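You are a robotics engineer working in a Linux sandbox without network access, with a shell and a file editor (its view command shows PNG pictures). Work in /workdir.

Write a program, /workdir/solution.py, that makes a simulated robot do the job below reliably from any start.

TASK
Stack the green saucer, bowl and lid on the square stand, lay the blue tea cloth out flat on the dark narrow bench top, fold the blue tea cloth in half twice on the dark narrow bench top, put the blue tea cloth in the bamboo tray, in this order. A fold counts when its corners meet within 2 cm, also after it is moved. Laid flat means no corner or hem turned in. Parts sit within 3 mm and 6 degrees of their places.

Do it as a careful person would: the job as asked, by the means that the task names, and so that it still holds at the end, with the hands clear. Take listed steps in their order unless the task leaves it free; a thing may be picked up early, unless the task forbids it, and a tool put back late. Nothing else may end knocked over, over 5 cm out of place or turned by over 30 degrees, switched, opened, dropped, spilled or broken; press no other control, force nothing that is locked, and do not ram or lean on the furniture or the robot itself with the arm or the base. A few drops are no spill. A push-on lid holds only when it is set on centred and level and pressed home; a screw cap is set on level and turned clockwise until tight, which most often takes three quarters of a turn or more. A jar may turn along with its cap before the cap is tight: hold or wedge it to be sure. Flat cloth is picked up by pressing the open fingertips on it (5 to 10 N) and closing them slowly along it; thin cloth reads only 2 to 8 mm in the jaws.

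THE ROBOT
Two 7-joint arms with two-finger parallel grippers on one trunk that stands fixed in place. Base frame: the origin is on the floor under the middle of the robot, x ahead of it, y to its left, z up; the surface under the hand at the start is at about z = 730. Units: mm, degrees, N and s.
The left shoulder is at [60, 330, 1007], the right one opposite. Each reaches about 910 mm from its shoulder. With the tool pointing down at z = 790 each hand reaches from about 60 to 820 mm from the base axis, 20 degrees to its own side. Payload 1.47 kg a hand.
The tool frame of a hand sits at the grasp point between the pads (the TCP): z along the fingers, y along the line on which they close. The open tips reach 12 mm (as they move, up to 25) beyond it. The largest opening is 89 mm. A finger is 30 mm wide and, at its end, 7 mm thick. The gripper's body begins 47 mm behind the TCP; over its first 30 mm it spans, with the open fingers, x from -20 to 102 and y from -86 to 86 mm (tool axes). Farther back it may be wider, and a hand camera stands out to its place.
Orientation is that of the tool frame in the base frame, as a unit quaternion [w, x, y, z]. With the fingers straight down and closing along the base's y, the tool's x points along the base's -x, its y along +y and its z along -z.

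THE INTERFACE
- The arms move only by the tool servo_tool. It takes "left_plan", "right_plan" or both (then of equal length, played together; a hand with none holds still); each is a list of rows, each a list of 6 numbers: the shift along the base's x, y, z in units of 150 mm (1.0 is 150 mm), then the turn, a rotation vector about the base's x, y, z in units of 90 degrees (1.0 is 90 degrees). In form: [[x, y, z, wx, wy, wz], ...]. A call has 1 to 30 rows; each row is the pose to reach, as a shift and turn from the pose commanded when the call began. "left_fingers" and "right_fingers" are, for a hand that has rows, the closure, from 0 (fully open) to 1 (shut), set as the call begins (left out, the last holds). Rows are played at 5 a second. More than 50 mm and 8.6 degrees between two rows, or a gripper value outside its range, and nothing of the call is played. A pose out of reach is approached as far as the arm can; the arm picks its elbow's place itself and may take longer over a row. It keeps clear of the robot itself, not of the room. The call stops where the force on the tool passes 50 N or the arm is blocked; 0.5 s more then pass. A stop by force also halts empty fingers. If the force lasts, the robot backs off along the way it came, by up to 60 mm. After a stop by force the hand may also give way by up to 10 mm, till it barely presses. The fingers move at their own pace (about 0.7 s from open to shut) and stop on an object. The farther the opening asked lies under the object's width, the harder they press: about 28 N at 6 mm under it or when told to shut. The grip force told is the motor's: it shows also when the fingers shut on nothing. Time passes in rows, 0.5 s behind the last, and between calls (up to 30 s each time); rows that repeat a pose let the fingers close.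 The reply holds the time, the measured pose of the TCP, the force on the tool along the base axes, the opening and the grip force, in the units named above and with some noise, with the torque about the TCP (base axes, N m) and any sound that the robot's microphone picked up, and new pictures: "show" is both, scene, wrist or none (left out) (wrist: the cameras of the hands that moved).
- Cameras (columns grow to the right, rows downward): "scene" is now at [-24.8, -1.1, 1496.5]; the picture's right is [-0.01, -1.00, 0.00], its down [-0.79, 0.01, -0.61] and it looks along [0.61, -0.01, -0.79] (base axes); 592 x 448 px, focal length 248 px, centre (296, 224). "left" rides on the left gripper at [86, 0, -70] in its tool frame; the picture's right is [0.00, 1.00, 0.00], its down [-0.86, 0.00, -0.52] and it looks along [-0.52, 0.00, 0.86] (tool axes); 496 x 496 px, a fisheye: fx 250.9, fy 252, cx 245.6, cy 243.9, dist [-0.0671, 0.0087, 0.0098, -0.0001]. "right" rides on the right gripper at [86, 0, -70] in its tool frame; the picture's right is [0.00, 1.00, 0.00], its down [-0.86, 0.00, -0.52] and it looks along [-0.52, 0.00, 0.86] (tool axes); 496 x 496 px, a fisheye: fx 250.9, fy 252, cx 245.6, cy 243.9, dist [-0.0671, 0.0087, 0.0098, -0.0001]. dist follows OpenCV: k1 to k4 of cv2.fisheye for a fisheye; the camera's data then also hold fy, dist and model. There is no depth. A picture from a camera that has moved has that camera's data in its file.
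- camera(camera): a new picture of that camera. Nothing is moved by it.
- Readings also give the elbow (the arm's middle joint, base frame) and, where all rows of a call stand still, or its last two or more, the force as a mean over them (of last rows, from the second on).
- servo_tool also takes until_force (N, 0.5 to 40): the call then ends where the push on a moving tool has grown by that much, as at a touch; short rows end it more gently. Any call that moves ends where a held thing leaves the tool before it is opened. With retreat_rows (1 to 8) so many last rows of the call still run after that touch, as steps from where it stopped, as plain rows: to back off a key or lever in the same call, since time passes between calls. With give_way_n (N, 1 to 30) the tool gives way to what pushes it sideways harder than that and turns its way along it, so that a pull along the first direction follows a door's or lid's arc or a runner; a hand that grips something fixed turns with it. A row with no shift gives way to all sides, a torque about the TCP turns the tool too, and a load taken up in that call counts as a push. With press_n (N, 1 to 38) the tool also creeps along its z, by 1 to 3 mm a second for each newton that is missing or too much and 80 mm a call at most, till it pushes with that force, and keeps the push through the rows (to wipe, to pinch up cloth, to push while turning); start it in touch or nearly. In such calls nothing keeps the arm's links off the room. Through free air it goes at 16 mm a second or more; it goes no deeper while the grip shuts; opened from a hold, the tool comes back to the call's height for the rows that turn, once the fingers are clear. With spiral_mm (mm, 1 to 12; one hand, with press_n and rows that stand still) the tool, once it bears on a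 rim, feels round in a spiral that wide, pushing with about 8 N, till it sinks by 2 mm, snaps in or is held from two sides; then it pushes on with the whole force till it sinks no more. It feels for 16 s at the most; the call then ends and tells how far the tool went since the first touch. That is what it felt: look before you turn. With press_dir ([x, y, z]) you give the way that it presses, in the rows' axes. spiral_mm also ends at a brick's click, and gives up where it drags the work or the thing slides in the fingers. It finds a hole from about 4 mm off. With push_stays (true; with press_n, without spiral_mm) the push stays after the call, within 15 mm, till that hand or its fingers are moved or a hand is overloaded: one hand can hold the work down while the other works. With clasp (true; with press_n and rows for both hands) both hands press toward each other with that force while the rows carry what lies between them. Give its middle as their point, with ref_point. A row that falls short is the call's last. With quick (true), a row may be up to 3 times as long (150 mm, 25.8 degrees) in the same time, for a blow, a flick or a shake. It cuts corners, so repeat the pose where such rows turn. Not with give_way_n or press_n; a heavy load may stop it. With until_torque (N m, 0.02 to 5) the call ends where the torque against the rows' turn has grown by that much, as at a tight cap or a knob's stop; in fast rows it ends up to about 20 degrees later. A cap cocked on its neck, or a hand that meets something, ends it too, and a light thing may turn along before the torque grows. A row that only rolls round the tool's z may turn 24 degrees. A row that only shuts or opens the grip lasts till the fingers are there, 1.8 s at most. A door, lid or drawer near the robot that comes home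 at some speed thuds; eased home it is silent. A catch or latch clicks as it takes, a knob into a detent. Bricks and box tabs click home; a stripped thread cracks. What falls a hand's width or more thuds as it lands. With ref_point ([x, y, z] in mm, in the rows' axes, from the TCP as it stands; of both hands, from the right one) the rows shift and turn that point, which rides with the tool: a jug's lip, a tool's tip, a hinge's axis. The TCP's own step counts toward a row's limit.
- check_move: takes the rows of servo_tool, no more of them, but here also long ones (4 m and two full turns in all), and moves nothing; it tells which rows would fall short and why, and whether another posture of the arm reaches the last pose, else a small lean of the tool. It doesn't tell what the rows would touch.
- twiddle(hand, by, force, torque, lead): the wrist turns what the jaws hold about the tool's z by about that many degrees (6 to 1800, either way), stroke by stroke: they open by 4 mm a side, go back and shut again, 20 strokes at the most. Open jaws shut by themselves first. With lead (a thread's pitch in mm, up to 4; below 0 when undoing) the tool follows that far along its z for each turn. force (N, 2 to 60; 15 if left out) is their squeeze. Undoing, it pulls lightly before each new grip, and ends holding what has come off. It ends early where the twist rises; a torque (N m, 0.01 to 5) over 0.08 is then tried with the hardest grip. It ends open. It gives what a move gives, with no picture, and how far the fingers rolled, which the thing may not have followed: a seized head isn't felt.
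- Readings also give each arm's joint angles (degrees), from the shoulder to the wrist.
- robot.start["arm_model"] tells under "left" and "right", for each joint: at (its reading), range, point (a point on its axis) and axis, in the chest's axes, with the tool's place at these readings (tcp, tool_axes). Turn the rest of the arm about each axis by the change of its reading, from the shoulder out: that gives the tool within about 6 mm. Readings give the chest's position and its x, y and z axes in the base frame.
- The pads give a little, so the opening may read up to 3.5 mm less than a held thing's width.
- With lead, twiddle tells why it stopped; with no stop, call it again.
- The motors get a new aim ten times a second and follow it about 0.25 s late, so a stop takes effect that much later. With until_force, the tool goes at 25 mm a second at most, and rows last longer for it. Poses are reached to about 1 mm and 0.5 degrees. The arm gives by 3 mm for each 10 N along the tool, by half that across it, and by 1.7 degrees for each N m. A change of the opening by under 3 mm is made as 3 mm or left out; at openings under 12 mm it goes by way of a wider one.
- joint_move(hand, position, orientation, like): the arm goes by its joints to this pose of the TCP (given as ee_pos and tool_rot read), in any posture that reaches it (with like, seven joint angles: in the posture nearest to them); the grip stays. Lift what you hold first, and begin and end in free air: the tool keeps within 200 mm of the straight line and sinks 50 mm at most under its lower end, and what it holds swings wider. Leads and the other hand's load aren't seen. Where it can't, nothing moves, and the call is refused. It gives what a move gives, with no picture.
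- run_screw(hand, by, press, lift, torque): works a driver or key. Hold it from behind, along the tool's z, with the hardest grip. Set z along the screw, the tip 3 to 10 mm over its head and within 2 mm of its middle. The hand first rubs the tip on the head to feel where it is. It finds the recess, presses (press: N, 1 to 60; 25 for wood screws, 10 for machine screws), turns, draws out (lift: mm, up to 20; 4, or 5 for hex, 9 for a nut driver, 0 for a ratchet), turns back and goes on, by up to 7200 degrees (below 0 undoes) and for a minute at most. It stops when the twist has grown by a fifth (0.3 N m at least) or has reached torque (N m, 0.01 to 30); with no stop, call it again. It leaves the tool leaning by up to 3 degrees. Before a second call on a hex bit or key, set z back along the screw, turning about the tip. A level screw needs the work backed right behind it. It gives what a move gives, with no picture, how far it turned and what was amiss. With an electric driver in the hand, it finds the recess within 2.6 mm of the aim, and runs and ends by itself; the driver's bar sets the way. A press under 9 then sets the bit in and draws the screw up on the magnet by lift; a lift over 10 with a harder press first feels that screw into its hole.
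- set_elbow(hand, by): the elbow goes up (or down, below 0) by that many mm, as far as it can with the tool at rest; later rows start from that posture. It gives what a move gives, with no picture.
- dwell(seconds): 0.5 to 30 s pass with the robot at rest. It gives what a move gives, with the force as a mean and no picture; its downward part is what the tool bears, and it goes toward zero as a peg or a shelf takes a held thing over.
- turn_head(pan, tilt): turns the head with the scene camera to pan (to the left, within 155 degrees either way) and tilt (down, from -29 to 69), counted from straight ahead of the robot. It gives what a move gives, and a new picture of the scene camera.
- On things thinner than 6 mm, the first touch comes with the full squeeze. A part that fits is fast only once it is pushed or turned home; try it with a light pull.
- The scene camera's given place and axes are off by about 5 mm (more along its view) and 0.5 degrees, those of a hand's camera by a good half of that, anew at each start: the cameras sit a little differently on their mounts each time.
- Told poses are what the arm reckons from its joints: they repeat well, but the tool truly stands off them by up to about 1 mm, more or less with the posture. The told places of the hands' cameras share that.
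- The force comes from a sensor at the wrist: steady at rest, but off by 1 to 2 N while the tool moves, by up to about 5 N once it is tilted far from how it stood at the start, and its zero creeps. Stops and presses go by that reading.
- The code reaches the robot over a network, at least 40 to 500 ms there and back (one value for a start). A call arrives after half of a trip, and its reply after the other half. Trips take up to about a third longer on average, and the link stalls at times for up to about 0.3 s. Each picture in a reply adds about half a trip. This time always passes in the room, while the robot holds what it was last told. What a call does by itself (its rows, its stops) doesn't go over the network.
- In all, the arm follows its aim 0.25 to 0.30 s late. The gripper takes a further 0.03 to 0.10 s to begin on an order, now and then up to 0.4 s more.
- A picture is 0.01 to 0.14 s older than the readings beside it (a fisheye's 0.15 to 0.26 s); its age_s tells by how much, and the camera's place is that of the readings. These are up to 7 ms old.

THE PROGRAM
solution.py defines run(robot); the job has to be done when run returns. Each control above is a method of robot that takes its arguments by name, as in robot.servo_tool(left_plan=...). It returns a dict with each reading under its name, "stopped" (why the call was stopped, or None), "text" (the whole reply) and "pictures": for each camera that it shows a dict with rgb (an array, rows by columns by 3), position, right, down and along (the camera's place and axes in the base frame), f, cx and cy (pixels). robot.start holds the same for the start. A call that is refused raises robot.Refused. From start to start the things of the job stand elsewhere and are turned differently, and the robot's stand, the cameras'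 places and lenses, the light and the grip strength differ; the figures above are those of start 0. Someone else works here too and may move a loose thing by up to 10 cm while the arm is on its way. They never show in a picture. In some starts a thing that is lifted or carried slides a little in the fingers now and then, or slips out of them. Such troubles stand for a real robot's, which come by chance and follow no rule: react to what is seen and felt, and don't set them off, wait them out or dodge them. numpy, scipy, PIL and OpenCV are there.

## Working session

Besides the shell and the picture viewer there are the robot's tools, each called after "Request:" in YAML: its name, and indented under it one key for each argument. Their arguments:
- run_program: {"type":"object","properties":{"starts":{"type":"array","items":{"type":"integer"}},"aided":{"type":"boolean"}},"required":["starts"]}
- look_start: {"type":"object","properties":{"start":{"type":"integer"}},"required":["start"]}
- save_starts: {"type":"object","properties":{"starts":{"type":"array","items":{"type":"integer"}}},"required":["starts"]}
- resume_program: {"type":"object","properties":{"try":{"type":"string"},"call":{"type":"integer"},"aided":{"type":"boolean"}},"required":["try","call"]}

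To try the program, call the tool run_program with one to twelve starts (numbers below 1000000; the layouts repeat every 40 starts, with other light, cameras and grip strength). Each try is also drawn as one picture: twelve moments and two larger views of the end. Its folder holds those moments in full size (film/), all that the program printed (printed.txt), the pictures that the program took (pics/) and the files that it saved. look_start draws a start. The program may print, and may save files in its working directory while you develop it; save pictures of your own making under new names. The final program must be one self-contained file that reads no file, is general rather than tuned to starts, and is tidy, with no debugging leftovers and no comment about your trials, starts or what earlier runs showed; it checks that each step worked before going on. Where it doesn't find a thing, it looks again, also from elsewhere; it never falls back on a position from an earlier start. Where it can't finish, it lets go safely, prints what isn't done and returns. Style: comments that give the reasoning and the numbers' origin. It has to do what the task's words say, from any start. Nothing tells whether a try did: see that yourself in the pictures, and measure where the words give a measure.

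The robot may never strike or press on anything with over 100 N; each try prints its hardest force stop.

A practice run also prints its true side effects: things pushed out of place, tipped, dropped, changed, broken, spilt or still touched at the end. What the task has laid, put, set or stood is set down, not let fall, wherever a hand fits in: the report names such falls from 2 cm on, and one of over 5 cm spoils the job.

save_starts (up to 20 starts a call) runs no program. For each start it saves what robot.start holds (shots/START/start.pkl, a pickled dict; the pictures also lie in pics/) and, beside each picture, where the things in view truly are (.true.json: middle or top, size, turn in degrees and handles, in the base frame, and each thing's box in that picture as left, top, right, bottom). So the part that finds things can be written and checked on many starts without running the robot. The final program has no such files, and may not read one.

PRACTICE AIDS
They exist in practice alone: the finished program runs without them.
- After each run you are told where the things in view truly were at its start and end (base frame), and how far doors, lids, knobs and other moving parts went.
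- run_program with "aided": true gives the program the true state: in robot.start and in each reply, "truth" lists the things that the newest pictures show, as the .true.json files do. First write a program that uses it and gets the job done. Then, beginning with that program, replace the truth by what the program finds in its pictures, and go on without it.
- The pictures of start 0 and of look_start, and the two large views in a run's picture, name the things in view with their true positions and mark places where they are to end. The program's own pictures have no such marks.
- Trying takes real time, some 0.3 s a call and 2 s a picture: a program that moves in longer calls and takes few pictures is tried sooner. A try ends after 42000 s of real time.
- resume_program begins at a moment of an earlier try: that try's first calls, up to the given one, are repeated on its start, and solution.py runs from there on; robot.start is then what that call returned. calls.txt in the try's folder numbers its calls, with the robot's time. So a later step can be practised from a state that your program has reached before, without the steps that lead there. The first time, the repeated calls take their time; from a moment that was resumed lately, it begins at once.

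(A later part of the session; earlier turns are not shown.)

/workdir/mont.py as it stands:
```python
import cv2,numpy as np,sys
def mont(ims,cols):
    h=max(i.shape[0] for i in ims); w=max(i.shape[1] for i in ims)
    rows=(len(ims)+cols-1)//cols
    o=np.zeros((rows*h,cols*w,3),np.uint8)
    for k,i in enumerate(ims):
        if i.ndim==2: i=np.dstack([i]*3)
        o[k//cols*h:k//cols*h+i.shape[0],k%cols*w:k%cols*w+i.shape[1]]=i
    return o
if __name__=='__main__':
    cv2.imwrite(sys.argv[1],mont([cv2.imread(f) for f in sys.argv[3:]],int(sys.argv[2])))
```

Request:
run_program:
  starts: [1026,1030,1035,1036,1037,1038,1039,1040,1041,1042,1045,1047]

```text
start 1026: the program ran to its end; ended at 589 s after 273 calls; force stops 0; side effects: none; picture: runs/083_start1026/film.png
truly, at the start (base frame, mm): square brewing stand middle [527.0, 237.0, 737.0], turned -25.0 degrees; green saucer middle [516.0, 398.0, 739.0], turned -3.0 degrees; brewing bowl middle [370.0, 355.0, 753.0], turned -131.0 degrees; brewing bowl lid middle [369.0, 236.0, 743.0], turned 155.0 degrees; blue tea cloth middle [608.0, -6.0, 747.0], its own corners [[617.0, -41.0, 731.0], [588.0, 44.0, 731.0], [650.0, 90.0, 731.0], [660.0, -137.0, 731.0]], 33% lying open; dark narrow bench top top [524.0, -265.0, 730.0], turned -90.0 degrees; cloth tray top [500.0, -255.0, 735.0], turned -90.0 degrees; bamboo tray middle [500.0, -255.0, 739.0], turned -90.0 degrees; upper lantern storey middle [410.0, -455.0, 750.0], turned -90.0 degrees
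truly, at the end (base frame, mm): square brewing stand middle [527.0, 237.0, 737.0], turned -25.0 degrees; green saucer middle [526.0, 237.0, 748.0], turned -8.0 degrees; brewing bowl middle [526.0, 237.0, 767.0], turned -131.0 degrees; brewing bowl lid middle [526.0, 238.0, 797.0], turned 155.0 degrees; blue tea cloth middle [501.0, -262.0, 738.0], its own corners [[442.0, -191.0, 738.0], [450.0, -191.0, 739.0], [436.0, -198.0, 736.0], [436.0, -195.0, 737.0]], 27% lying open; dark narrow bench top top [524.0, -265.0, 730.0], turned -90.0 degrees; cloth tray top [500.0, -255.0, 735.0], turned -90.0 degrees; upper lantern storey middle [410.0, -455.0, 750.0], turned -90.0 degrees; bamboo tray middle [500.0, -255.0, 739.0], turned -90.0 degrees; lantern floor middle [410.0, -555.0, 745.0], turned -90.0 degrees; large lantern roof middle [535.0, -500.0, 753.0], turned -90.0 degrees; finished pagoda lantern middle [678.0, -530.0, 869.0], turned -90.0 degrees; lotus bud middle [427.0, 713.0, 796.0], turned -90.0 degrees; frog finial middle [400.0, -670.0, 746.0], turned -90.0 degrees; small pink petal middle [288.0, 697.0, 769.0], turned 0.0 degrees; lantern plinth middle [540.0, -680.0, 748.0], turned -90.0 degrees
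The job is done.

start 1030: the program ran to its end; ended at 553 s after 265 calls; force stops 0; side effects: none; picture: runs/083_start1030/film.png
truly, at the start (base frame, mm): square brewing stand middle [675.0, 307.0, 737.0], turned -91.0 degrees; green saucer middle [582.0, 443.0, 739.0], turned -45.0 degrees; brewing bowl middle [434.0, 436.0, 753.0], turned -58.0 degrees; brewing bowl lid middle [551.0, 239.0, 743.0], turned -24.0 degrees; blue tea cloth middle [694.0, 114.0, 746.0], its own corners [[684.0, 53.0, 731.0], [655.0, 166.0, 731.0], [728.0, 217.0, 731.0], [751.0, -11.0, 731.0]], 34% lying open; dark narrow bench top top [624.0, -215.0, 730.0], turned -90.0 degrees; cloth tray top [600.0, -205.0, 735.0], turned -90.0 degrees; bamboo tray middle [600.0, -205.0, 739.0], turned -90.0 degrees; upper lantern storey middle [510.0, -405.0, 750.0], turned -90.0 degrees
truly, at the end (base frame, mm): square brewing stand middle [675.0, 307.0, 737.0], turned -91.0 degrees; green saucer middle [676.0, 308.0, 748.0], turned -45.0 degrees; brewing bowl middle [675.0, 308.0, 767.0], turned -59.0 degrees; brewing bowl lid middle [675.0, 309.0, 797.0], turned -24.0 degrees; blue tea cloth middle [597.0, -211.0, 738.0], its own corners [[527.0, -145.0, 738.0], [534.0, -151.0, 744.0], [540.0, -139.0, 743.0], [533.0, -145.0, 736.0]], 27% lying open; dark narrow bench top top [624.0, -215.0, 730.0], turned -90.0 degrees; cloth tray top [600.0, -205.0, 735.0], turned -90.0 degrees; upper lantern storey middle [510.0, -405.0, 750.0], turned -90.0 degrees; lantern floor middle [510.0, -505.0, 745.0], turned -90.0 degrees; large lantern roof middle [635.0, -450.0, 753.0], turned -90.0 degrees; frog finial middle [500.0, -620.0, 746.0], turned -90.0 degrees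; bamboo tray middle [600.0, -205.0, 739.0], turned -90.0 degrees; finished pagoda lantern middle [777.0, -480.0, 869.0], turned -90.0 degrees; lantern plinth middle [639.0, -630.0, 748.0], turned -90.0 degrees; small pink petal middle [388.0, 747.0, 769.0], turned 0.0 degrees; lotus bud middle [527.0, 762.0, 796.0], turned -90.0 degrees
The job is done.

start 1035: the program ran to its end; ended at 112 s after 67 calls; force stops 0; side effects: none; picture: runs/083_start1035/film.png
truly, at the start (base frame, mm): square brewing stand middle [365.0, 161.0, 737.0], turned 158.0 degrees; green saucer middle [505.0, 395.0, 739.0], turned -130.0 degrees; brewing bowl middle [338.0, 474.0, 753.0], turned 42.0 degrees; brewing bowl lid middle [362.0, 310.0, 743.0], turned 84.0 degrees; blue tea cloth middle [571.0, 38.0, 747.0], its own corners [[573.0, -5.0, 731.0], [548.0, 92.0, 731.0], [624.0, 138.0, 731.0], [610.0, -95.0, 731.0]], 35% lying open; dark narrow bench top top [474.0, -215.0, 730.0], turned -90.0 degrees; cloth tray top [450.0, -205.0, 735.0], turned -90.0 degrees; bamboo tray middle [450.0, -205.0, 739.0], turned -90.0 degrees; upper lantern storey middle [360.0, -405.0, 750.0], turned -90.0 degrees
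truly, at the end (base frame, mm): square brewing stand middle [365.0, 161.0, 737.0], turned 158.0 degrees; green saucer middle [366.0, 160.0, 748.0], turned -137.0 degrees; brewing bowl middle [394.0, 444.0, 755.0], turned 35.0 degrees; brewing bowl lid middle [362.0, 310.0, 743.0], turned 84.0 degrees; blue tea cloth middle [571.0, 38.0, 747.0], its own corners [[573.0, -5.0, 731.0], [548.0, 92.0, 731.0], [624.0, 138.0, 731.0], [610.0, -95.0, 731.0]], 35% lying open; dark narrow bench top top [474.0, -215.0, 730.0], turned -90.0 degrees; cloth tray top [450.0, -205.0, 735.0], turned -90.0 degrees; upper lantern storey middle [360.0, -405.0, 750.0], turned -90.0 degrees; large lantern roof middle [485.0, -450.0, 753.0], turned -90.0 degrees; lantern floor middle [360.0, -505.0, 745.0], turned -90.0 degrees; finished pagoda lantern middle [627.0, -480.0, 869.0], turned -90.0 degrees; bamboo tray middle [450.0, -205.0, 739.0], turned -90.0 degrees; frog finial middle [350.0, -620.0, 746.0], turned -90.0 degrees; lantern plinth middle [489.0, -630.0, 748.0], turned -90.0 degrees; lotus bud middle [377.0, 762.0, 796.0], turned -90.0 degrees; red candle middle [360.0, -740.0, 742.0], turned -90.0 degrees
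Stopping: the bowl was not found.
Not done: stack the tea set; lay the cloth flat; fold the cloth twice; put the cloth in the tray.

start 1036: the program ran to its end; ended at 530 s after 272 calls; force stops 0; side effects: none; picture: runs/083_start1036/film.png
truly, at the start (base frame, mm): square brewing stand middle [524.0, 213.0, 737.0], turned 82.0 degrees; green saucer middle [538.0, 396.0, 739.0], turned 121.0 degrees; brewing bowl middle [365.0, 418.0, 753.0], turned -25.0 degrees; brewing bowl lid middle [390.0, 263.0, 743.0], turned 139.0 degrees; blue tea cloth middle [584.0, 10.0, 749.0], its own corners [[571.0, -44.0, 731.0], [532.0, 72.0, 732.0], [657.0, 112.0, 731.0], [608.0, -117.0, 731.0]], 34% lying open; dark narrow bench top top [524.0, -265.0, 730.0], turned -90.0 degrees; cloth tray top [500.0, -255.0, 735.0], turned -90.0 degrees; bamboo tray middle [500.0, -255.0, 739.0], turned -90.0 degrees; upper lantern storey middle [410.0, -455.0, 750.0], turned -90.0 degrees
truly, at the end (base frame, mm): square brewing stand middle [524.0, 213.0, 737.0], turned 82.0 degrees; green saucer middle [524.0, 213.0, 748.0], turned 120.0 degrees; brewing bowl middle [524.0, 213.0, 767.0], turned -28.0 degrees; brewing bowl lid middle [524.0, 213.0, 797.0], turned 139.0 degrees; blue tea cloth middle [499.0, -259.0, 738.0], its own corners [[432.0, -194.0, 737.0], [436.0, -195.0, 739.0], [437.0, -189.0, 739.0], [437.0, -193.0, 736.0]], 26% lying open; dark narrow bench top top [524.0, -265.0, 730.0], turned -90.0 degrees; cloth tray top [500.0, -255.0, 735.0], turned -90.0 degrees; upper lantern storey middle [410.0, -455.0, 750.0], turned -90.0 degrees; lantern floor middle [410.0, -555.0, 745.0], turned -90.0 degrees; bamboo tray middle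 [500.0, -255.0, 739.0], turned -90.0 degrees; large lantern roof middle [535.0, -500.0, 753.0], turned -90.0 degrees; finished pagoda lantern middle [678.0, -530.0, 869.0], turned -90.0 degrees; lotus bud middle [427.0, 713.0, 796.0], turned -90.0 degrees; frog finial middle [400.0, -670.0, 746.0], turned -90.0 degrees; small pink petal middle [288.0, 697.0, 769.0], turned 0.0 degrees; lantern plinth middle [540.0, -680.0, 748.0], turned -90.0 degrees
The job is done.

start 1037: the program ran to its end; ended at 589 s after 288 calls; force stops 0; side effects: none; picture: runs/083_start1037/film.png
truly, at the start (base frame, mm): square brewing stand middle [638.0, 240.0, 737.0], turned -20.0 degrees; green saucer middle [698.0, 404.0, 739.0], turned 172.0 degrees; brewing bowl middle [485.0, 395.0, 753.0], turned 42.0 degrees; brewing bowl lid middle [388.0, 403.0, 743.0], turned 179.0 degrees; blue tea cloth middle [636.0, 22.0, 746.0], its own corners [[633.0, -25.0, 731.0], [596.0, 70.0, 731.0], [732.0, 96.0, 731.0], [650.0, -104.0, 731.0]], 34% lying open; dark narrow bench top top [574.0, -265.0, 730.0], turned -90.0 degrees; cloth tray top [550.0, -255.0, 735.0], turned -90.0 degrees; bamboo tray middle [550.0, -255.0, 739.0], turned -90.0 degrees; upper lantern storey middle [460.0, -455.0, 750.0], turned -90.0 degrees; lotus bud middle [477.0, 713.0, 796.0], turned -90.0 degrees; small pink petal middle [338.0, 697.0, 769.0], turned 0.0 degrees
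truly, at the end (base frame, mm): square brewing stand middle [638.0, 240.0, 737.0], turned -20.0 degrees; green saucer middle [638.0, 239.0, 748.0], turned -138.0 degrees; brewing bowl middle [638.0, 240.0, 767.0], turned 2.0 degrees; brewing bowl lid middle [638.0, 241.0, 797.0], turned 179.0 degrees; blue tea cloth middle [549.0, -258.0, 738.0], its own corners [[485.0, -190.0, 737.0], [498.0, -188.0, 738.0], [485.0, -194.0, 736.0], [481.0, -192.0, 737.0]], 27% lying open; dark narrow bench top top [574.0, -265.0, 730.0], turned -90.0 degrees; cloth tray top [550.0, -255.0, 735.0], turned -90.0 degrees; upper lantern storey middle [460.0, -455.0, 750.0], turned -90.0 degrees; lantern floor middle [460.0, -555.0, 745.0], turned -90.0 degrees; bamboo tray middle [550.0, -255.0, 739.0], turned -90.0 degrees; large lantern roof middle [585.0, -500.0, 753.0], turned -90.0 degrees; lotus bud middle [477.0, 713.0, 796.0], turned -90.0 degrees; frog finial middle [450.0, -670.0, 746.0], turned -90.0 degrees; finished pagoda lantern middle [728.0, -530.0, 869.0], turned -90.0 degrees; small pink petal middle [338.0, 697.0, 769.0], turned 0.0 degrees; small pink petal middle [408.0, 731.0, 769.0], turned 0.0 degrees
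The job is done.

start 1038: the program ran to its end; ended at 1221 s after 520 calls; force stops 0; side effects: none; picture: runs/083_start1038/film.png
truly, at the start (base frame, mm): square brewing stand middle [726.0, 221.0, 737.0], turned 75.0 degrees; green saucer middle [783.0, 386.0, 739.0], turned -177.0 degrees; brewing bowl middle [588.0, 378.0, 753.0], turned -145.0 degrees; brewing bowl lid middle [502.0, 260.0, 743.0], turned -172.0 degrees; blue tea cloth middle [677.0, 3.0, 748.0], its own corners [[682.0, -51.0, 731.0], [629.0, 62.0, 731.0], [706.0, 109.0, 743.0], [745.0, -90.0, 731.0]], 29% lying open; dark narrow bench top top [624.0, -265.0, 730.0], turned -90.0 degrees; cloth tray top [600.0, -255.0, 735.0], turned -90.0 degrees; bamboo tray middle [600.0, -255.0, 739.0], turned -90.0 degrees
truly, at the end (base frame, mm): square brewing stand middle [726.0, 221.0, 737.0], turned 75.0 degrees; green saucer middle [725.0, 220.0, 748.0], turned -136.0 degrees; brewing bowl middle [725.0, 220.0, 767.0], turned -144.0 degrees; brewing bowl lid middle [725.0, 220.0, 797.0], turned -172.0 degrees; blue tea cloth middle [600.0, -258.0, 738.0], its own corners [[539.0, -186.0, 741.0], [540.0, -193.0, 736.0], [536.0, -195.0, 736.0], [534.0, -191.0, 737.0]], 26% lying open; dark narrow bench top top [624.0, -265.0, 730.0], turned -90.0 degrees; cloth tray top [600.0, -255.0, 735.0], turned -90.0 degrees; upper lantern storey middle [510.0, -455.0, 750.0], turned -90.0 degrees; lantern floor middle [510.0, -555.0, 745.0], turned -90.0 degrees; bamboo tray middle [600.0, -255.0, 739.0], turned -90.0 degrees; large lantern roof middle [635.0, -500.0, 753.0], turned -90.0 degrees; small pink petal middle [388.0, 697.0, 769.0], turned 0.0 degrees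; lotus bud middle [527.0, 713.0, 796.0], turned -90.0 degrees; frog finial middle [500.0, -670.0, 746.0], turned -90.0 degrees; small pink petal middle [458.0, 731.0, 769.0], turned 0.0 degrees; finished pagoda lantern middle [778.0, -530.0, 869.0], turned -90.0 degrees
The folds are not neat; laying the cloth flat again.
The job is done.

start 1039: the program ran to its end; ended at 1526 s after 646 calls; force stops 0; side effects: none; picture: runs/083_start1039/film.png
truly, at the start (base frame, mm): square brewing stand middle [695.0, 348.0, 737.0], turned -97.0 degrees; green saucer middle [672.0, 502.0, 739.0], turned 41.0 degrees; brewing bowl middle [527.0, 421.0, 753.0], turned 80.0 degrees; brewing bowl lid middle [565.0, 306.0, 743.0], turned 63.0 degrees; blue tea cloth middle [630.0, 101.0, 746.0], its own corners [[649.0, 56.0, 731.0], [596.0, 138.0, 731.0], [636.0, 212.0, 732.0], [714.0, 0.0, 731.0]], 32% lying open; dark narrow bench top top [624.0, -165.0, 730.0], turned -90.0 degrees; cloth tray top [600.0, -155.0, 735.0], turned -90.0 degrees; bamboo tray middle [600.0, -155.0, 739.0], turned -90.0 degrees; upper lantern storey middle [510.0, -355.0, 750.0], turned -90.0 degrees
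truly, at the end (base frame, mm): square brewing stand middle [695.0, 348.0, 737.0], turned -97.0 degrees; green saucer middle [696.0, 348.0, 748.0], turned 41.0 degrees; brewing bowl middle [695.0, 347.0, 767.0], turned 81.0 degrees; brewing bowl lid middle [695.0, 347.0, 797.0], turned 63.0 degrees; blue tea cloth middle [599.0, -170.0, 738.0], its own corners [[529.0, -114.0, 740.0], [540.0, -101.0, 737.0], [530.0, -109.0, 736.0], [530.0, -107.0, 737.0]], 26% lying open; dark narrow bench top top [624.0, -165.0, 730.0], turned -90.0 degrees; cloth tray top [600.0, -155.0, 735.0], turned -90.0 degrees; upper lantern storey middle [510.0, -355.0, 750.0], turned -90.0 degrees; lantern floor middle [510.0, -455.0, 745.0], turned -90.0 degrees; frog finial middle [500.0, -570.0, 746.0], turned -90.0 degrees; large lantern roof middle [635.0, -400.0, 753.0], turned -90.0 degrees; bamboo tray middle [600.0, -155.0, 739.0], turned -90.0 degrees; lantern plinth middle [639.0, -580.0, 748.0], turned -90.0 degrees; finished pagoda lantern middle [777.0, -430.0, 869.0], turned -90.0 degrees; red candle middle [510.0, -690.0, 742.0], turned -90.0 degrees
The folds are not neat; laying the cloth flat again.
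Spreading the cloth: the fingers caught nothing; looking again.
Spreading the cloth: out of reach; looking again.
The job is done.

start 1040: the program ran to its end; ended at 1250 s after 546 calls; force stops 0; side effects: none; picture: runs/083_start1040/film.png
truly, at the start (base frame, mm): square brewing stand middle [685.0, 291.0, 737.0], turned -162.0 degrees; green saucer middle [679.0, 449.0, 739.0], turned 128.0 degrees; brewing bowl middle [479.0, 407.0, 753.0], turned 20.0 degrees; brewing bowl lid middle [516.0, 249.0, 743.0], turned 66.0 degrees; blue tea cloth middle [691.0, 56.0, 746.0], its own corners [[672.0, 8.0, 731.0], [674.0, 114.0, 731.0], [755.0, 147.0, 731.0], [699.0, -77.0, 731.0]], 33% lying open; dark narrow bench top top [624.0, -265.0, 730.0], turned -90.0 degrees; cloth tray top [600.0, -255.0, 735.0], turned -90.0 degrees; bamboo tray middle [600.0, -255.0, 739.0], turned -90.0 degrees; upper lantern storey middle [510.0, -455.0, 750.0], turned -90.0 degrees
truly, at the end (base frame, mm): square brewing stand middle [685.0, 291.0, 737.0], turned -162.0 degrees; green saucer middle [685.0, 290.0, 748.0], turned 128.0 degrees; brewing bowl middle [686.0, 291.0, 767.0], turned 20.0 degrees; brewing bowl lid middle [686.0, 291.0, 797.0], turned 62.0 degrees; blue tea cloth middle [602.0, -261.0, 738.0], its own corners [[547.0, -190.0, 742.0], [545.0, -192.0, 741.0], [534.0, -193.0, 736.0], [539.0, -193.0, 736.0]], 26% lying open; dark narrow bench top top [624.0, -265.0, 730.0], turned -90.0 degrees; cloth tray top [600.0, -255.0, 735.0], turned -90.0 degrees; upper lantern storey middle [510.0, -455.0, 750.0], turned -90.0 degrees; lantern floor middle [510.0, -555.0, 745.0], turned -90.0 degrees; bamboo tray middle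 [600.0, -255.0, 739.0], turned -90.0 degrees; large lantern roof middle [635.0, -500.0, 753.0], turned -90.0 degrees; small pink petal middle [388.0, 697.0, 769.0], turned 0.0 degrees; lotus bud middle [527.0, 712.0, 796.0], turned -90.0 degrees; frog finial middle [500.0, -670.0, 746.0], turned -90.0 degrees; small pink petal middle [458.0, 731.0, 769.0], turned 0.0 degrees; finished pagoda lantern middle [777.0, -530.0, 869.0], turned -90.0 degrees
The folds are not neat; laying the cloth flat again.
The job is done.

start 1041: the program ran to its end; ended at 708 s after 382 calls; force stops 0; side effects: none; picture: runs/083_start1041/film.png
truly, at the start (base frame, mm): square brewing stand middle [482.0, 231.0, 737.0], turned -56.0 degrees; green saucer middle [543.0, 388.0, 739.0], turned 115.0 degrees; brewing bowl middle [338.0, 314.0, 753.0], turned 161.0 degrees; brewing bowl lid middle [320.0, 195.0, 743.0], turned -113.0 degrees; blue tea cloth middle [406.0, 14.0, 746.0], its own corners [[394.0, -30.0, 731.0], [380.0, 67.0, 732.0], [483.0, 100.0, 731.0], [424.0, -120.0, 731.0]], 35% lying open; dark narrow bench top top [424.0, -265.0, 730.0], turned -90.0 degrees; cloth tray top [400.0, -255.0, 735.0], turned -90.0 degrees; bamboo tray middle [400.0, -255.0, 739.0], turned -90.0 degrees
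truly, at the end (base frame, mm): square brewing stand middle [482.0, 231.0, 737.0], turned -56.0 degrees; green saucer middle [481.0, 230.0, 748.0], turned 160.0 degrees; brewing bowl middle [481.0, 231.0, 767.0], turned 161.0 degrees; brewing bowl lid middle [481.0, 231.0, 797.0], turned -113.0 degrees; blue tea cloth middle [403.0, -255.0, 738.0], its own corners [[340.0, -188.0, 736.0], [339.0, -188.0, 737.0], [347.0, -182.0, 743.0], [354.0, -180.0, 742.0]], 27% lying open; dark narrow bench top top [424.0, -265.0, 730.0], turned -90.0 degrees; cloth tray top [400.0, -255.0, 735.0], turned -90.0 degrees; upper lantern storey middle [310.0, -455.0, 750.0], turned -90.0 degrees; large lantern roof middle [435.0, -500.0, 753.0], turned -90.0 degrees; finished pagoda lantern middle [577.0, -530.0, 869.0], turned -90.0 degrees; bamboo tray middle [400.0, -255.0, 739.0], turned -90.0 degrees; lantern floor middle [310.0, -555.0, 745.0], turned -90.0 degrees; lotus bud middle [327.0, 712.0, 796.0], turned -90.0 degrees; lantern plinth middle [439.0, -680.0, 748.0], turned -90.0 degrees; frog finial middle [300.0, -670.0, 746.0], turned -90.0 degrees; small pink petal middle [258.0, 731.0, 769.0], turned 0.0 degrees
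The job is done.

start 1042: the program ran to its end; ended at 536 s after 272 calls; force stops 0; side effects: none; picture: runs/083_start1042/film.png
truly, at the start (base frame, mm): square brewing stand middle [672.0, 284.0, 737.0], turned 116.0 degrees; green saucer middle [727.0, 459.0, 739.0], turned -75.0 degrees; brewing bowl middle [538.0, 424.0, 753.0], turned -180.0 degrees; brewing bowl lid middle [502.0, 169.0, 743.0], turned -29.0 degrees; blue tea cloth middle [722.0, 45.0, 746.0], its own corners [[710.0, 3.0, 731.0], [691.0, 120.0, 732.0], [833.0, 89.0, 731.0], [754.0, -59.0, 731.0]], 29% lying open; dark narrow bench top top [624.0, -215.0, 730.0], turned -90.0 degrees; cloth tray top [600.0, -205.0, 735.0], turned -90.0 degrees; small pink petal middle [388.0, 747.0, 769.0], turned 0.0 degrees; small pink petal middle [388.0, 815.0, 769.0], turned 0.0 degrees; lotus bud middle [527.0, 763.0, 796.0], turned -90.0 degrees; small pink petal middle [458.0, 781.0, 769.0], turned 0.0 degrees; bamboo tray middle [600.0, -205.0, 739.0], turned -90.0 degrees; small pink petal middle [388.0, 883.0, 769.0], turned 0.0 degrees; petal rack middle [453.0, 815.0, 740.0], turned -90.0 degrees; small pink petal middle [458.0, 849.0, 769.0], turned 0.0 degrees; seed pod middle [528.0, 875.0, 771.0], turned 90.0 degrees
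truly, at the end (base frame, mm): square brewing stand middle [672.0, 284.0, 737.0], turned 116.0 degrees; green saucer middle [672.0, 283.0, 748.0], turned -74.0 degrees; brewing bowl middle [672.0, 284.0, 767.0], turned -180.0 degrees; brewing bowl lid middle [672.0, 284.0, 797.0], turned -32.0 degrees; blue tea cloth middle [602.0, -211.0, 739.0], its own corners [[532.0, -150.0, 736.0], [548.0, -137.0, 736.0], [547.0, -135.0, 736.0], [549.0, -143.0, 736.0]], 27% lying open; dark narrow bench top top [624.0, -215.0, 730.0], turned -90.0 degrees; cloth tray top [600.0, -205.0, 735.0], turned -90.0 degrees; upper lantern storey middle [510.0, -405.0, 750.0], turned -90.0 degrees; lantern floor middle [510.0, -505.0, 745.0], turned -90.0 degrees; large lantern roof middle [635.0, -450.0, 753.0], turned -90.0 degrees; frog finial middle [500.0, -620.0, 746.0], turned -90.0 degrees; bamboo tray middle [600.0, -205.0, 739.0], turned -90.0 degrees; finished pagoda lantern middle [778.0, -480.0, 869.0], turned -90.0 degrees; lantern plinth middle [640.0, -630.0, 748.0], turned -90.0 degrees; small pink petal middle [388.0, 747.0, 769.0], turned 0.0 degrees; lotus bud middle [527.0, 763.0, 796.0], turned -90.0 degrees
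The job is done.

start 1045: the program ran to its end; ended at 627 s after 291 calls; force stops 0; side effects: none; picture: runs/083_start1045/film.png
truly, at the start (base frame, mm): square brewing stand middle [564.0, 241.0, 737.0], turned 133.0 degrees; green saucer middle [523.0, 412.0, 739.0], turned -14.0 degrees; brewing bowl middle [396.0, 398.0, 753.0], turned -38.0 degrees; brewing bowl lid middle [372.0, 276.0, 743.0], turned -160.0 degrees; blue tea cloth middle [547.0, -3.0, 748.0], its own corners [[526.0, -46.0, 733.0], [513.0, 74.0, 731.0], [614.0, 91.0, 731.0], [568.0, -135.0, 731.0]], 35% lying open; dark narrow bench top top [524.0, -265.0, 730.0], turned -90.0 degrees; cloth tray top [500.0, -255.0, 735.0], turned -90.0 degrees; bamboo tray middle [500.0, -255.0, 739.0], turned -90.0 degrees; upper lantern storey middle [410.0, -455.0, 750.0], turned -90.0 degrees
truly, at the end (base frame, mm): square brewing stand middle [566.0, 241.0, 737.0], turned 133.0 degrees; green saucer middle [567.0, 241.0, 748.0], turned -63.0 degrees; brewing bowl middle [566.0, 240.0, 767.0], turned -38.0 degrees; brewing bowl lid middle [567.0, 240.0, 797.0], turned -160.0 degrees; blue tea cloth middle [503.0, -257.0, 738.0], its own corners [[440.0, -189.0, 736.0], [442.0, -191.0, 737.0], [446.0, -183.0, 738.0], [448.0, -188.0, 736.0]], 27% lying open; dark narrow bench top top [524.0, -265.0, 730.0], turned -90.0 degrees; cloth tray top [500.0, -255.0, 735.0], turned -90.0 degrees; upper lantern storey middle [410.0, -455.0, 750.0], turned -90.0 degrees; bamboo tray middle [500.0, -255.0, 739.0], turned -90.0 degrees; lantern floor middle [410.0, -555.0, 745.0], turned -90.0 degrees; large lantern roof middle [535.0, -500.0, 753.0], turned -90.0 degrees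; finished pagoda lantern middle [677.0, -530.0, 869.0], turned -90.0 degrees; lotus bud middle [427.0, 712.0, 796.0], turned -90.0 degrees; frog finial middle [400.0, -670.0, 746.0], turned -90.0 degrees; small pink petal middle [288.0, 697.0, 769.0], turned 0.0 degrees; lantern plinth middle [539.0, -680.0, 748.0], turned -90.0 degrees
The job is done.

start 1047: the program ran to its end; ended at 474 s after 207 calls; force stops 0; side effects: none; picture: runs/083_start1047/film.png
truly, at the start (base frame, mm): square brewing stand middle [561.0, 273.0, 737.0], turned 167.0 degrees; green saucer middle [544.0, 406.0, 739.0], turned 86.0 degrees; brewing bowl middle [437.0, 424.0, 753.0], turned 61.0 degrees; brewing bowl lid middle [374.0, 246.0, 743.0], turned 68.0 degrees; blue tea cloth middle [604.0, 49.0, 749.0], its own corners [[589.0, 2.0, 731.0], [595.0, 115.0, 731.0], [607.0, 71.0, 773.0], [619.0, -70.0, 731.0]], 24% lying open; dark narrow bench top top [524.0, -265.0, 730.0], turned -90.0 degrees; cloth tray top [500.0, -255.0, 735.0], turned -90.0 degrees; bamboo tray middle [500.0, -255.0, 739.0], turned -90.0 degrees
truly, at the end (base frame, mm): square brewing stand middle [561.0, 273.0, 737.0], turned 167.0 degrees; green saucer middle [560.0, 273.0, 748.0], turned 42.0 degrees; brewing bowl middle [560.0, 273.0, 767.0], turned 64.0 degrees; brewing bowl lid middle [560.0, 273.0, 797.0], turned 68.0 degrees; blue tea cloth middle [529.0, 33.0, 738.0], its own corners [[561.0, -113.0, 733.0], [592.0, 62.0, 738.0], [487.0, 76.0, 750.0], [393.0, -49.0, 731.0]], 44% lying open; dark narrow bench top top [524.0, -265.0, 730.0], turned -90.0 degrees; cloth tray top [500.0, -255.0, 735.0], turned -90.0 degrees; upper lantern storey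 middle [410.0, -455.0, 750.0], turned -90.0 degrees; lantern floor middle [410.0, -555.0, 745.0], turned -90.0 degrees; bamboo tray middle [500.0, -255.0, 739.0], turned -90.0 degrees; large lantern roof middle [535.0, -500.0, 753.0], turned -90.0 degrees; finished pagoda lantern middle [678.0, -530.0, 869.0], turned -90.0 degrees; lotus bud middle [427.0, 713.0, 796.0], turned -90.0 degrees; frog finial middle [400.0, -670.0, 746.0], turned -90.0 degrees; small pink petal middle [288.0, 697.0, 769.0], turned 0.0 degrees; lantern plinth middle [540.0, -680.0, 748.0], turned -90.0 degrees
Spreading the cloth: stopped in row 4 (left hand): the held thing left the tool; the commanded pose is now the measured one; looking again.
Stopping: it found no way there; nothing moved.
Not done: lay the cloth flat; fold the cloth twice; put the cloth in the tray.
```

```bash
cd /workdir; cp solution.py fallback_083.py; ls runs/083_start1035 runs/083_start1035/pics; cat runs/083_start1035/calls.txt | sed -n 30,70p | tr '\n' ';'; cat pv.py
```

```text
runs/083_start1035:
calls.txt
film
film.png
pics
printed.txt
solution.py

runs/083_start1035/pics:
000_left.json
000_left.png
000_right.json
000_right.png
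000_scene.json
000_scene.png
005_left.json
005_left.png
007_right.json
007_right.png
009_right.json
009_right.png
013_right.json
013_right.png
014_right.json
014_right.png
019_left.json
019_left.png
022_left.json
022_left.png
026_left.json
026_left.png
030_left.json
030_left.png
032_left.json
032_left.png
035_left.json
035_left.png
038_left.json
038_left.png
041_left.json
041_left.png
046_left.json
046_left.png
055_left.json
055_left.png
058_left.json
058_left.png
061_left.json
061_left.png
066_left.json
066_left.png
069_left.json
069_left.png
071_left.json
071_left.png
074_left.json
074_left.png
076_left.json
076_left.png
079_left.json
079_left.png
30 51.2 s camera;31 52.4 s servo_tool;32 54.6 s servo_tool;33 54.8 s camera;34 56.8 s servo_tool;35 58.7 s servo_tool;36 61.4 s servo_tool;37 61.6 s camera;38 64.5 s servo_tool;39 65.5 s servo_tool;40 68.7 s servo_tool;41 70.4 s servo_tool;42 71.5 s servo_tool;43 73.6 s servo_tool;44 73.8 s camera;45 76.4 s servo_tool;46 76.6 s camera;47 77.6 s servo_tool;48 79.8 s servo_tool;49 80.0 s camera;50 82.5 s servo_tool;51 83.6 s servo_tool;52 85.8 s servo_tool;53 85.9 s camera;54 89.0 s servo_tool;55 89.2 s camera;56 92.4 s servo_tool;57 92.6 s camera;58 96.3 s servo_tool;59 96.5 s camera;60 99.7 s servo_tool;61 99.8 s camera;62 104.9 s servo_tool;63 105.0 s camera;64 107.2 s servo_tool;65 108.8 s servo_tool;66 111.3 s servo_tool;67 112.3 s joint_move;# pv.py run cols size call...: wrist pictures of these calls
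import sys,pickle,cv2,numpy as np
from mont import mont
d=sys.argv[1]; cols,size=map(int,sys.argv[2:4]); ns=list(map(int,sys.argv[4:]))
L={l['n']:l for l in __import__('lg').load('runs/%s/log.pkl'%d)}
ims=[]
for n in ns:
    k=min(L,key=lambda k:abs(k-n)); im=np.array(next(iter(L[k]['pictures'].values()))['rgb'])[20:320,96:396,::-1]
    im=cv2.resize(im,(size,size),interpolation=cv2.INTER_CUBIC); cv2.putText(im,str(k),(4,16),0,.5,(0,255,255),1); ims.append(im)
cv2.imwrite('v/a.png',mont(ims,cols))
```

View /workdir/runs/083_start1035/film.png

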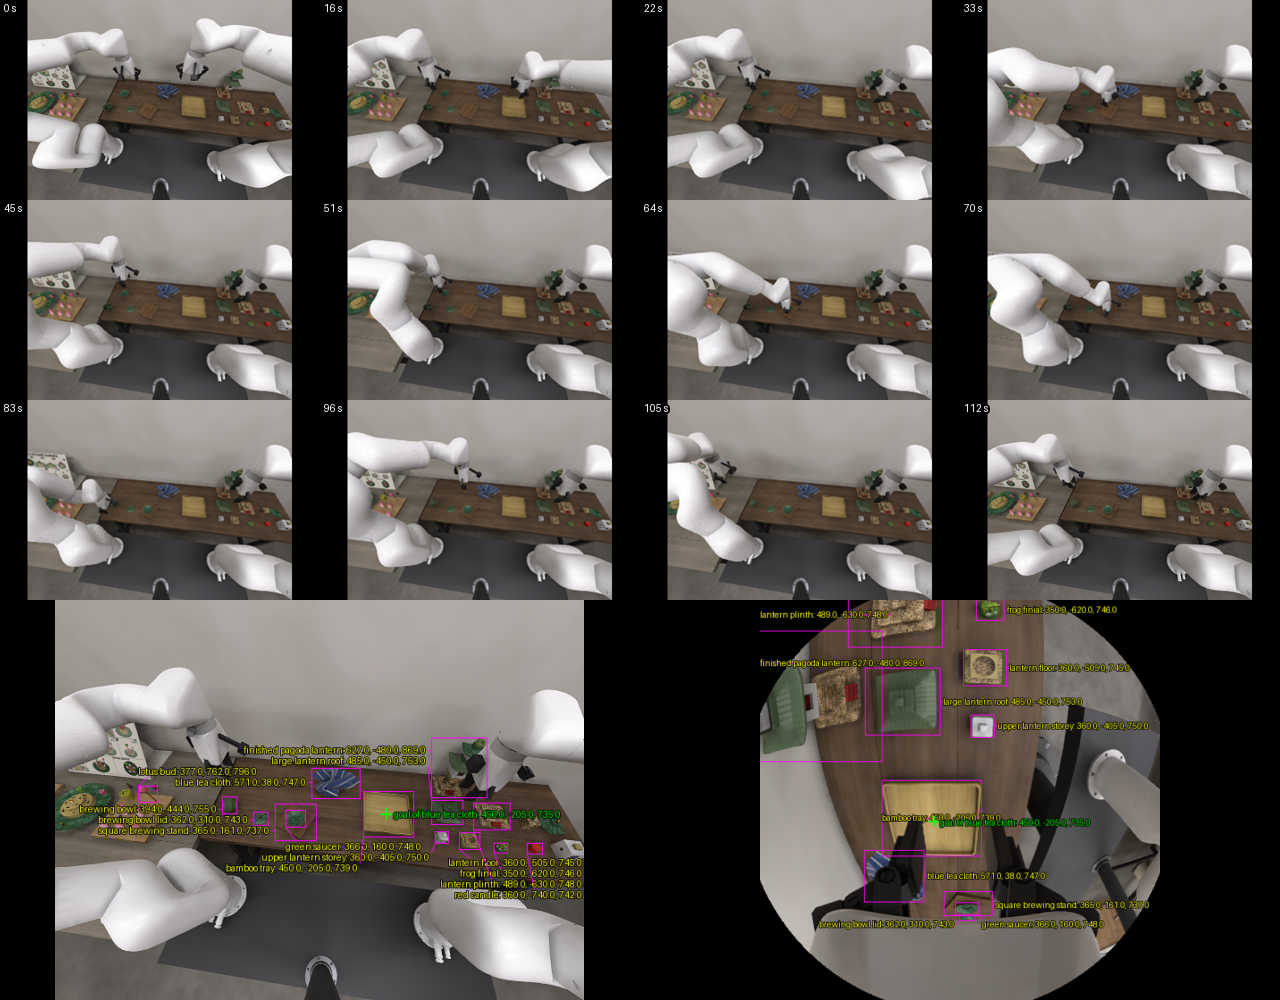

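```bash
cd /workdir; cat > uv.py <<'E'
# uv.py run_dir cols size picnumbers... : pictures of an unaided run
import sys,cv2,glob,numpy as np
from mont import mont
d=sys.argv[1]; cols,size=map(int,sys.argv[2:4]); ims=[]
F={int(f.split('/')[-1].split('_')[0]):f for f in glob.glob('runs/%s/pics/*.png'%d) if 'scene' not in f}
for a in sys.argv[4:]:
    ks=[k for k in sorted(F) if int(a.split('-')[0])<=k<=int(a.split('-')[-1])]
    for k in ks:
        im=cv2.resize(cv2.imread(F[k])[20:340,86:406],(size,size),interpolation=cv2.INTER_CUBIC); cv2.putText(im,str(k),(4,16),0,.5,(0,255,255),1); ims.append(im)
cv2.imwrite('v/a.png',mont(ims,cols))
E
python3 uv.py 083_start1035 4 380 46-76
```

```text
(no output)
```

View /workdir/v/a.png

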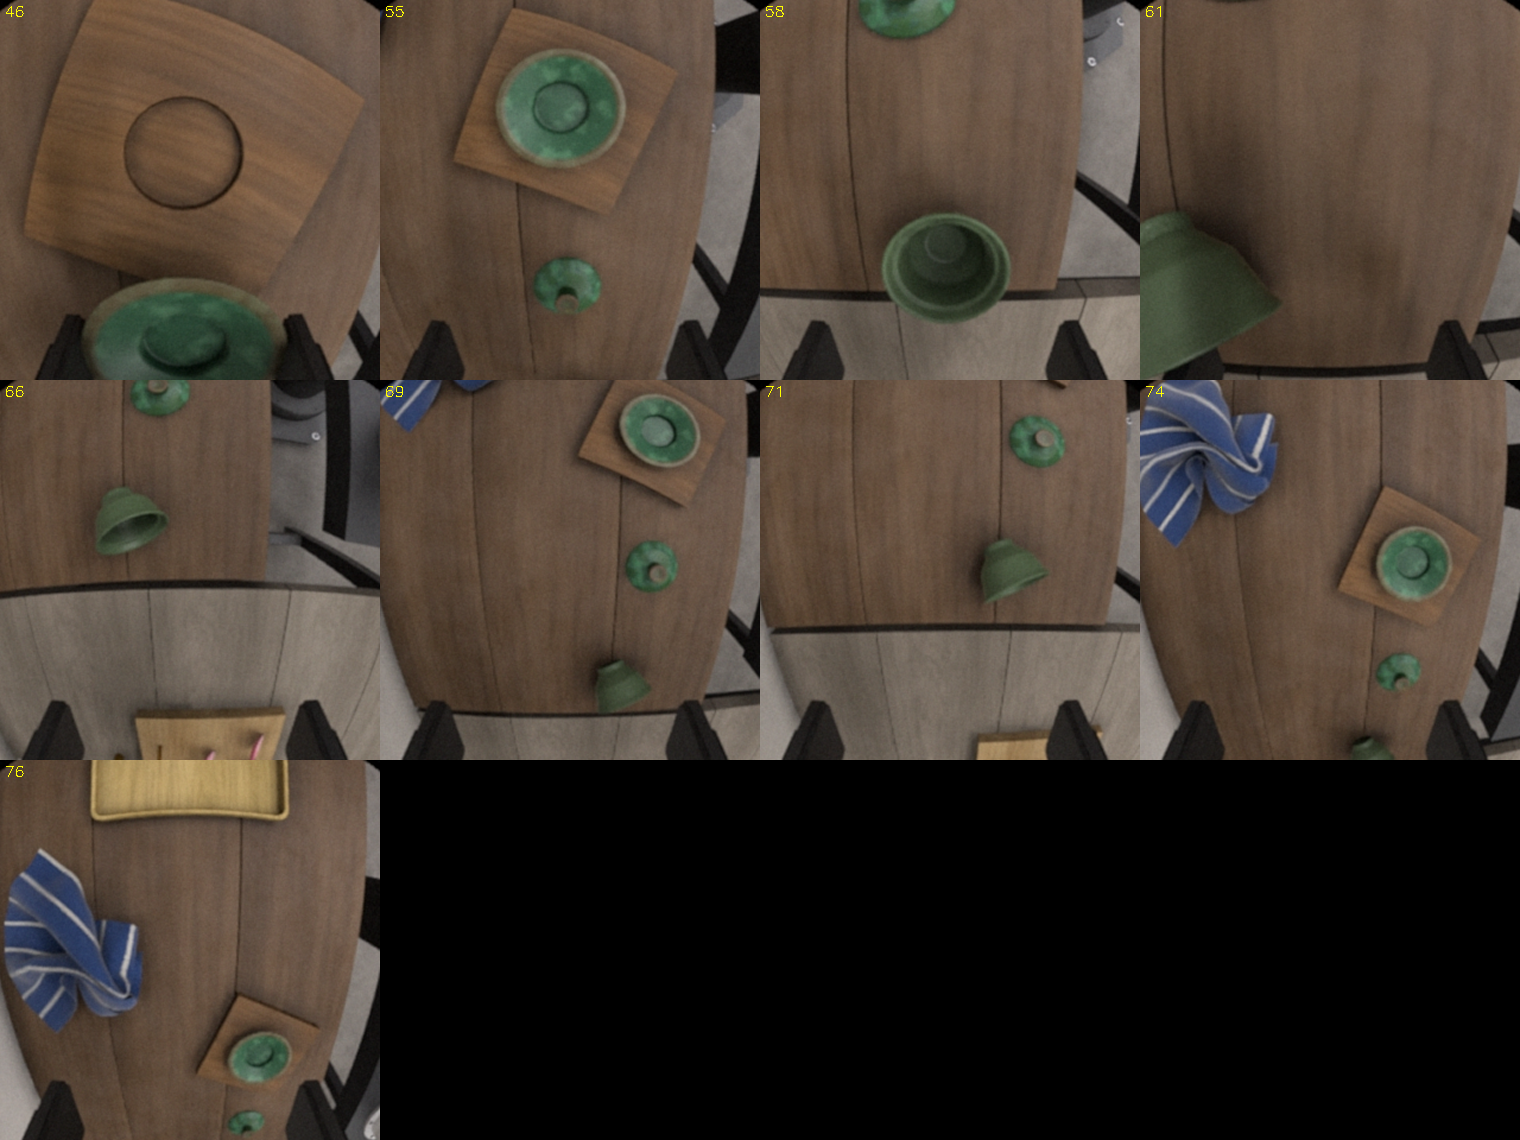

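```bash
cd /workdir; ls runs/083_start1047/pics | grep png | tr '\n' ' '; tail -32 runs/083_start1047/calls.txt | tr '\n' ';'; python3 uv.py 083_start1047 5 300 88-400
```

```text
000_left.png 000_right.png 000_scene.png 005_left.png 007_right.png 009_right.png 014_right.png 015_right.png 020_left.png 023_left.png 027_left.png 031_left.png 034_left.png 037_left.png 041_left.png 050_left.png 053_left.png 056_left.png 065_left.png 068_left.png 071_left.png 075_left.png 084_left.png 086_left.png 090_left.png 095_left.png 104_left.png 106_left.png 116_left.png 131_left.png 160_left.png 180_right.png 185_left.png 201_left.png 215_left.png 245_left.png 248_left.png 175 394.4 s camera;176 397.5 s servo_tool;177 401.4 s servo_tool;178 404.0 s servo_tool;179 406.0 s servo_tool;180 412.4 s servo_tool;181 413.7 s servo_tool;182 418.9 s servo_tool;183 420.9 s servo_tool;184 423.5 s servo_tool;185 426.3 s servo_tool;186 428.6 s servo_tool;187 428.9 s check_move;188 429.1 s check_move;189 429.4 s check_move;190 430.9 s servo_tool;191 437.2 s servo_tool;192 439.2 s servo_tool;193 441.7 s servo_tool;194 443.9 s servo_tool;195 447.5 s servo_tool;196 449.5 s servo_tool;197 452.9 s servo_tool;198 454.7 s servo_tool;199 456.2 s servo_tool;200 461.2 s servo_tool;201 463.4 s servo_tool;202 463.6 s camera;203 466.5 s servo_tool;204 466.7 s camera;205 469.4 s servo_tool;206 474.0 s joint_move;
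```

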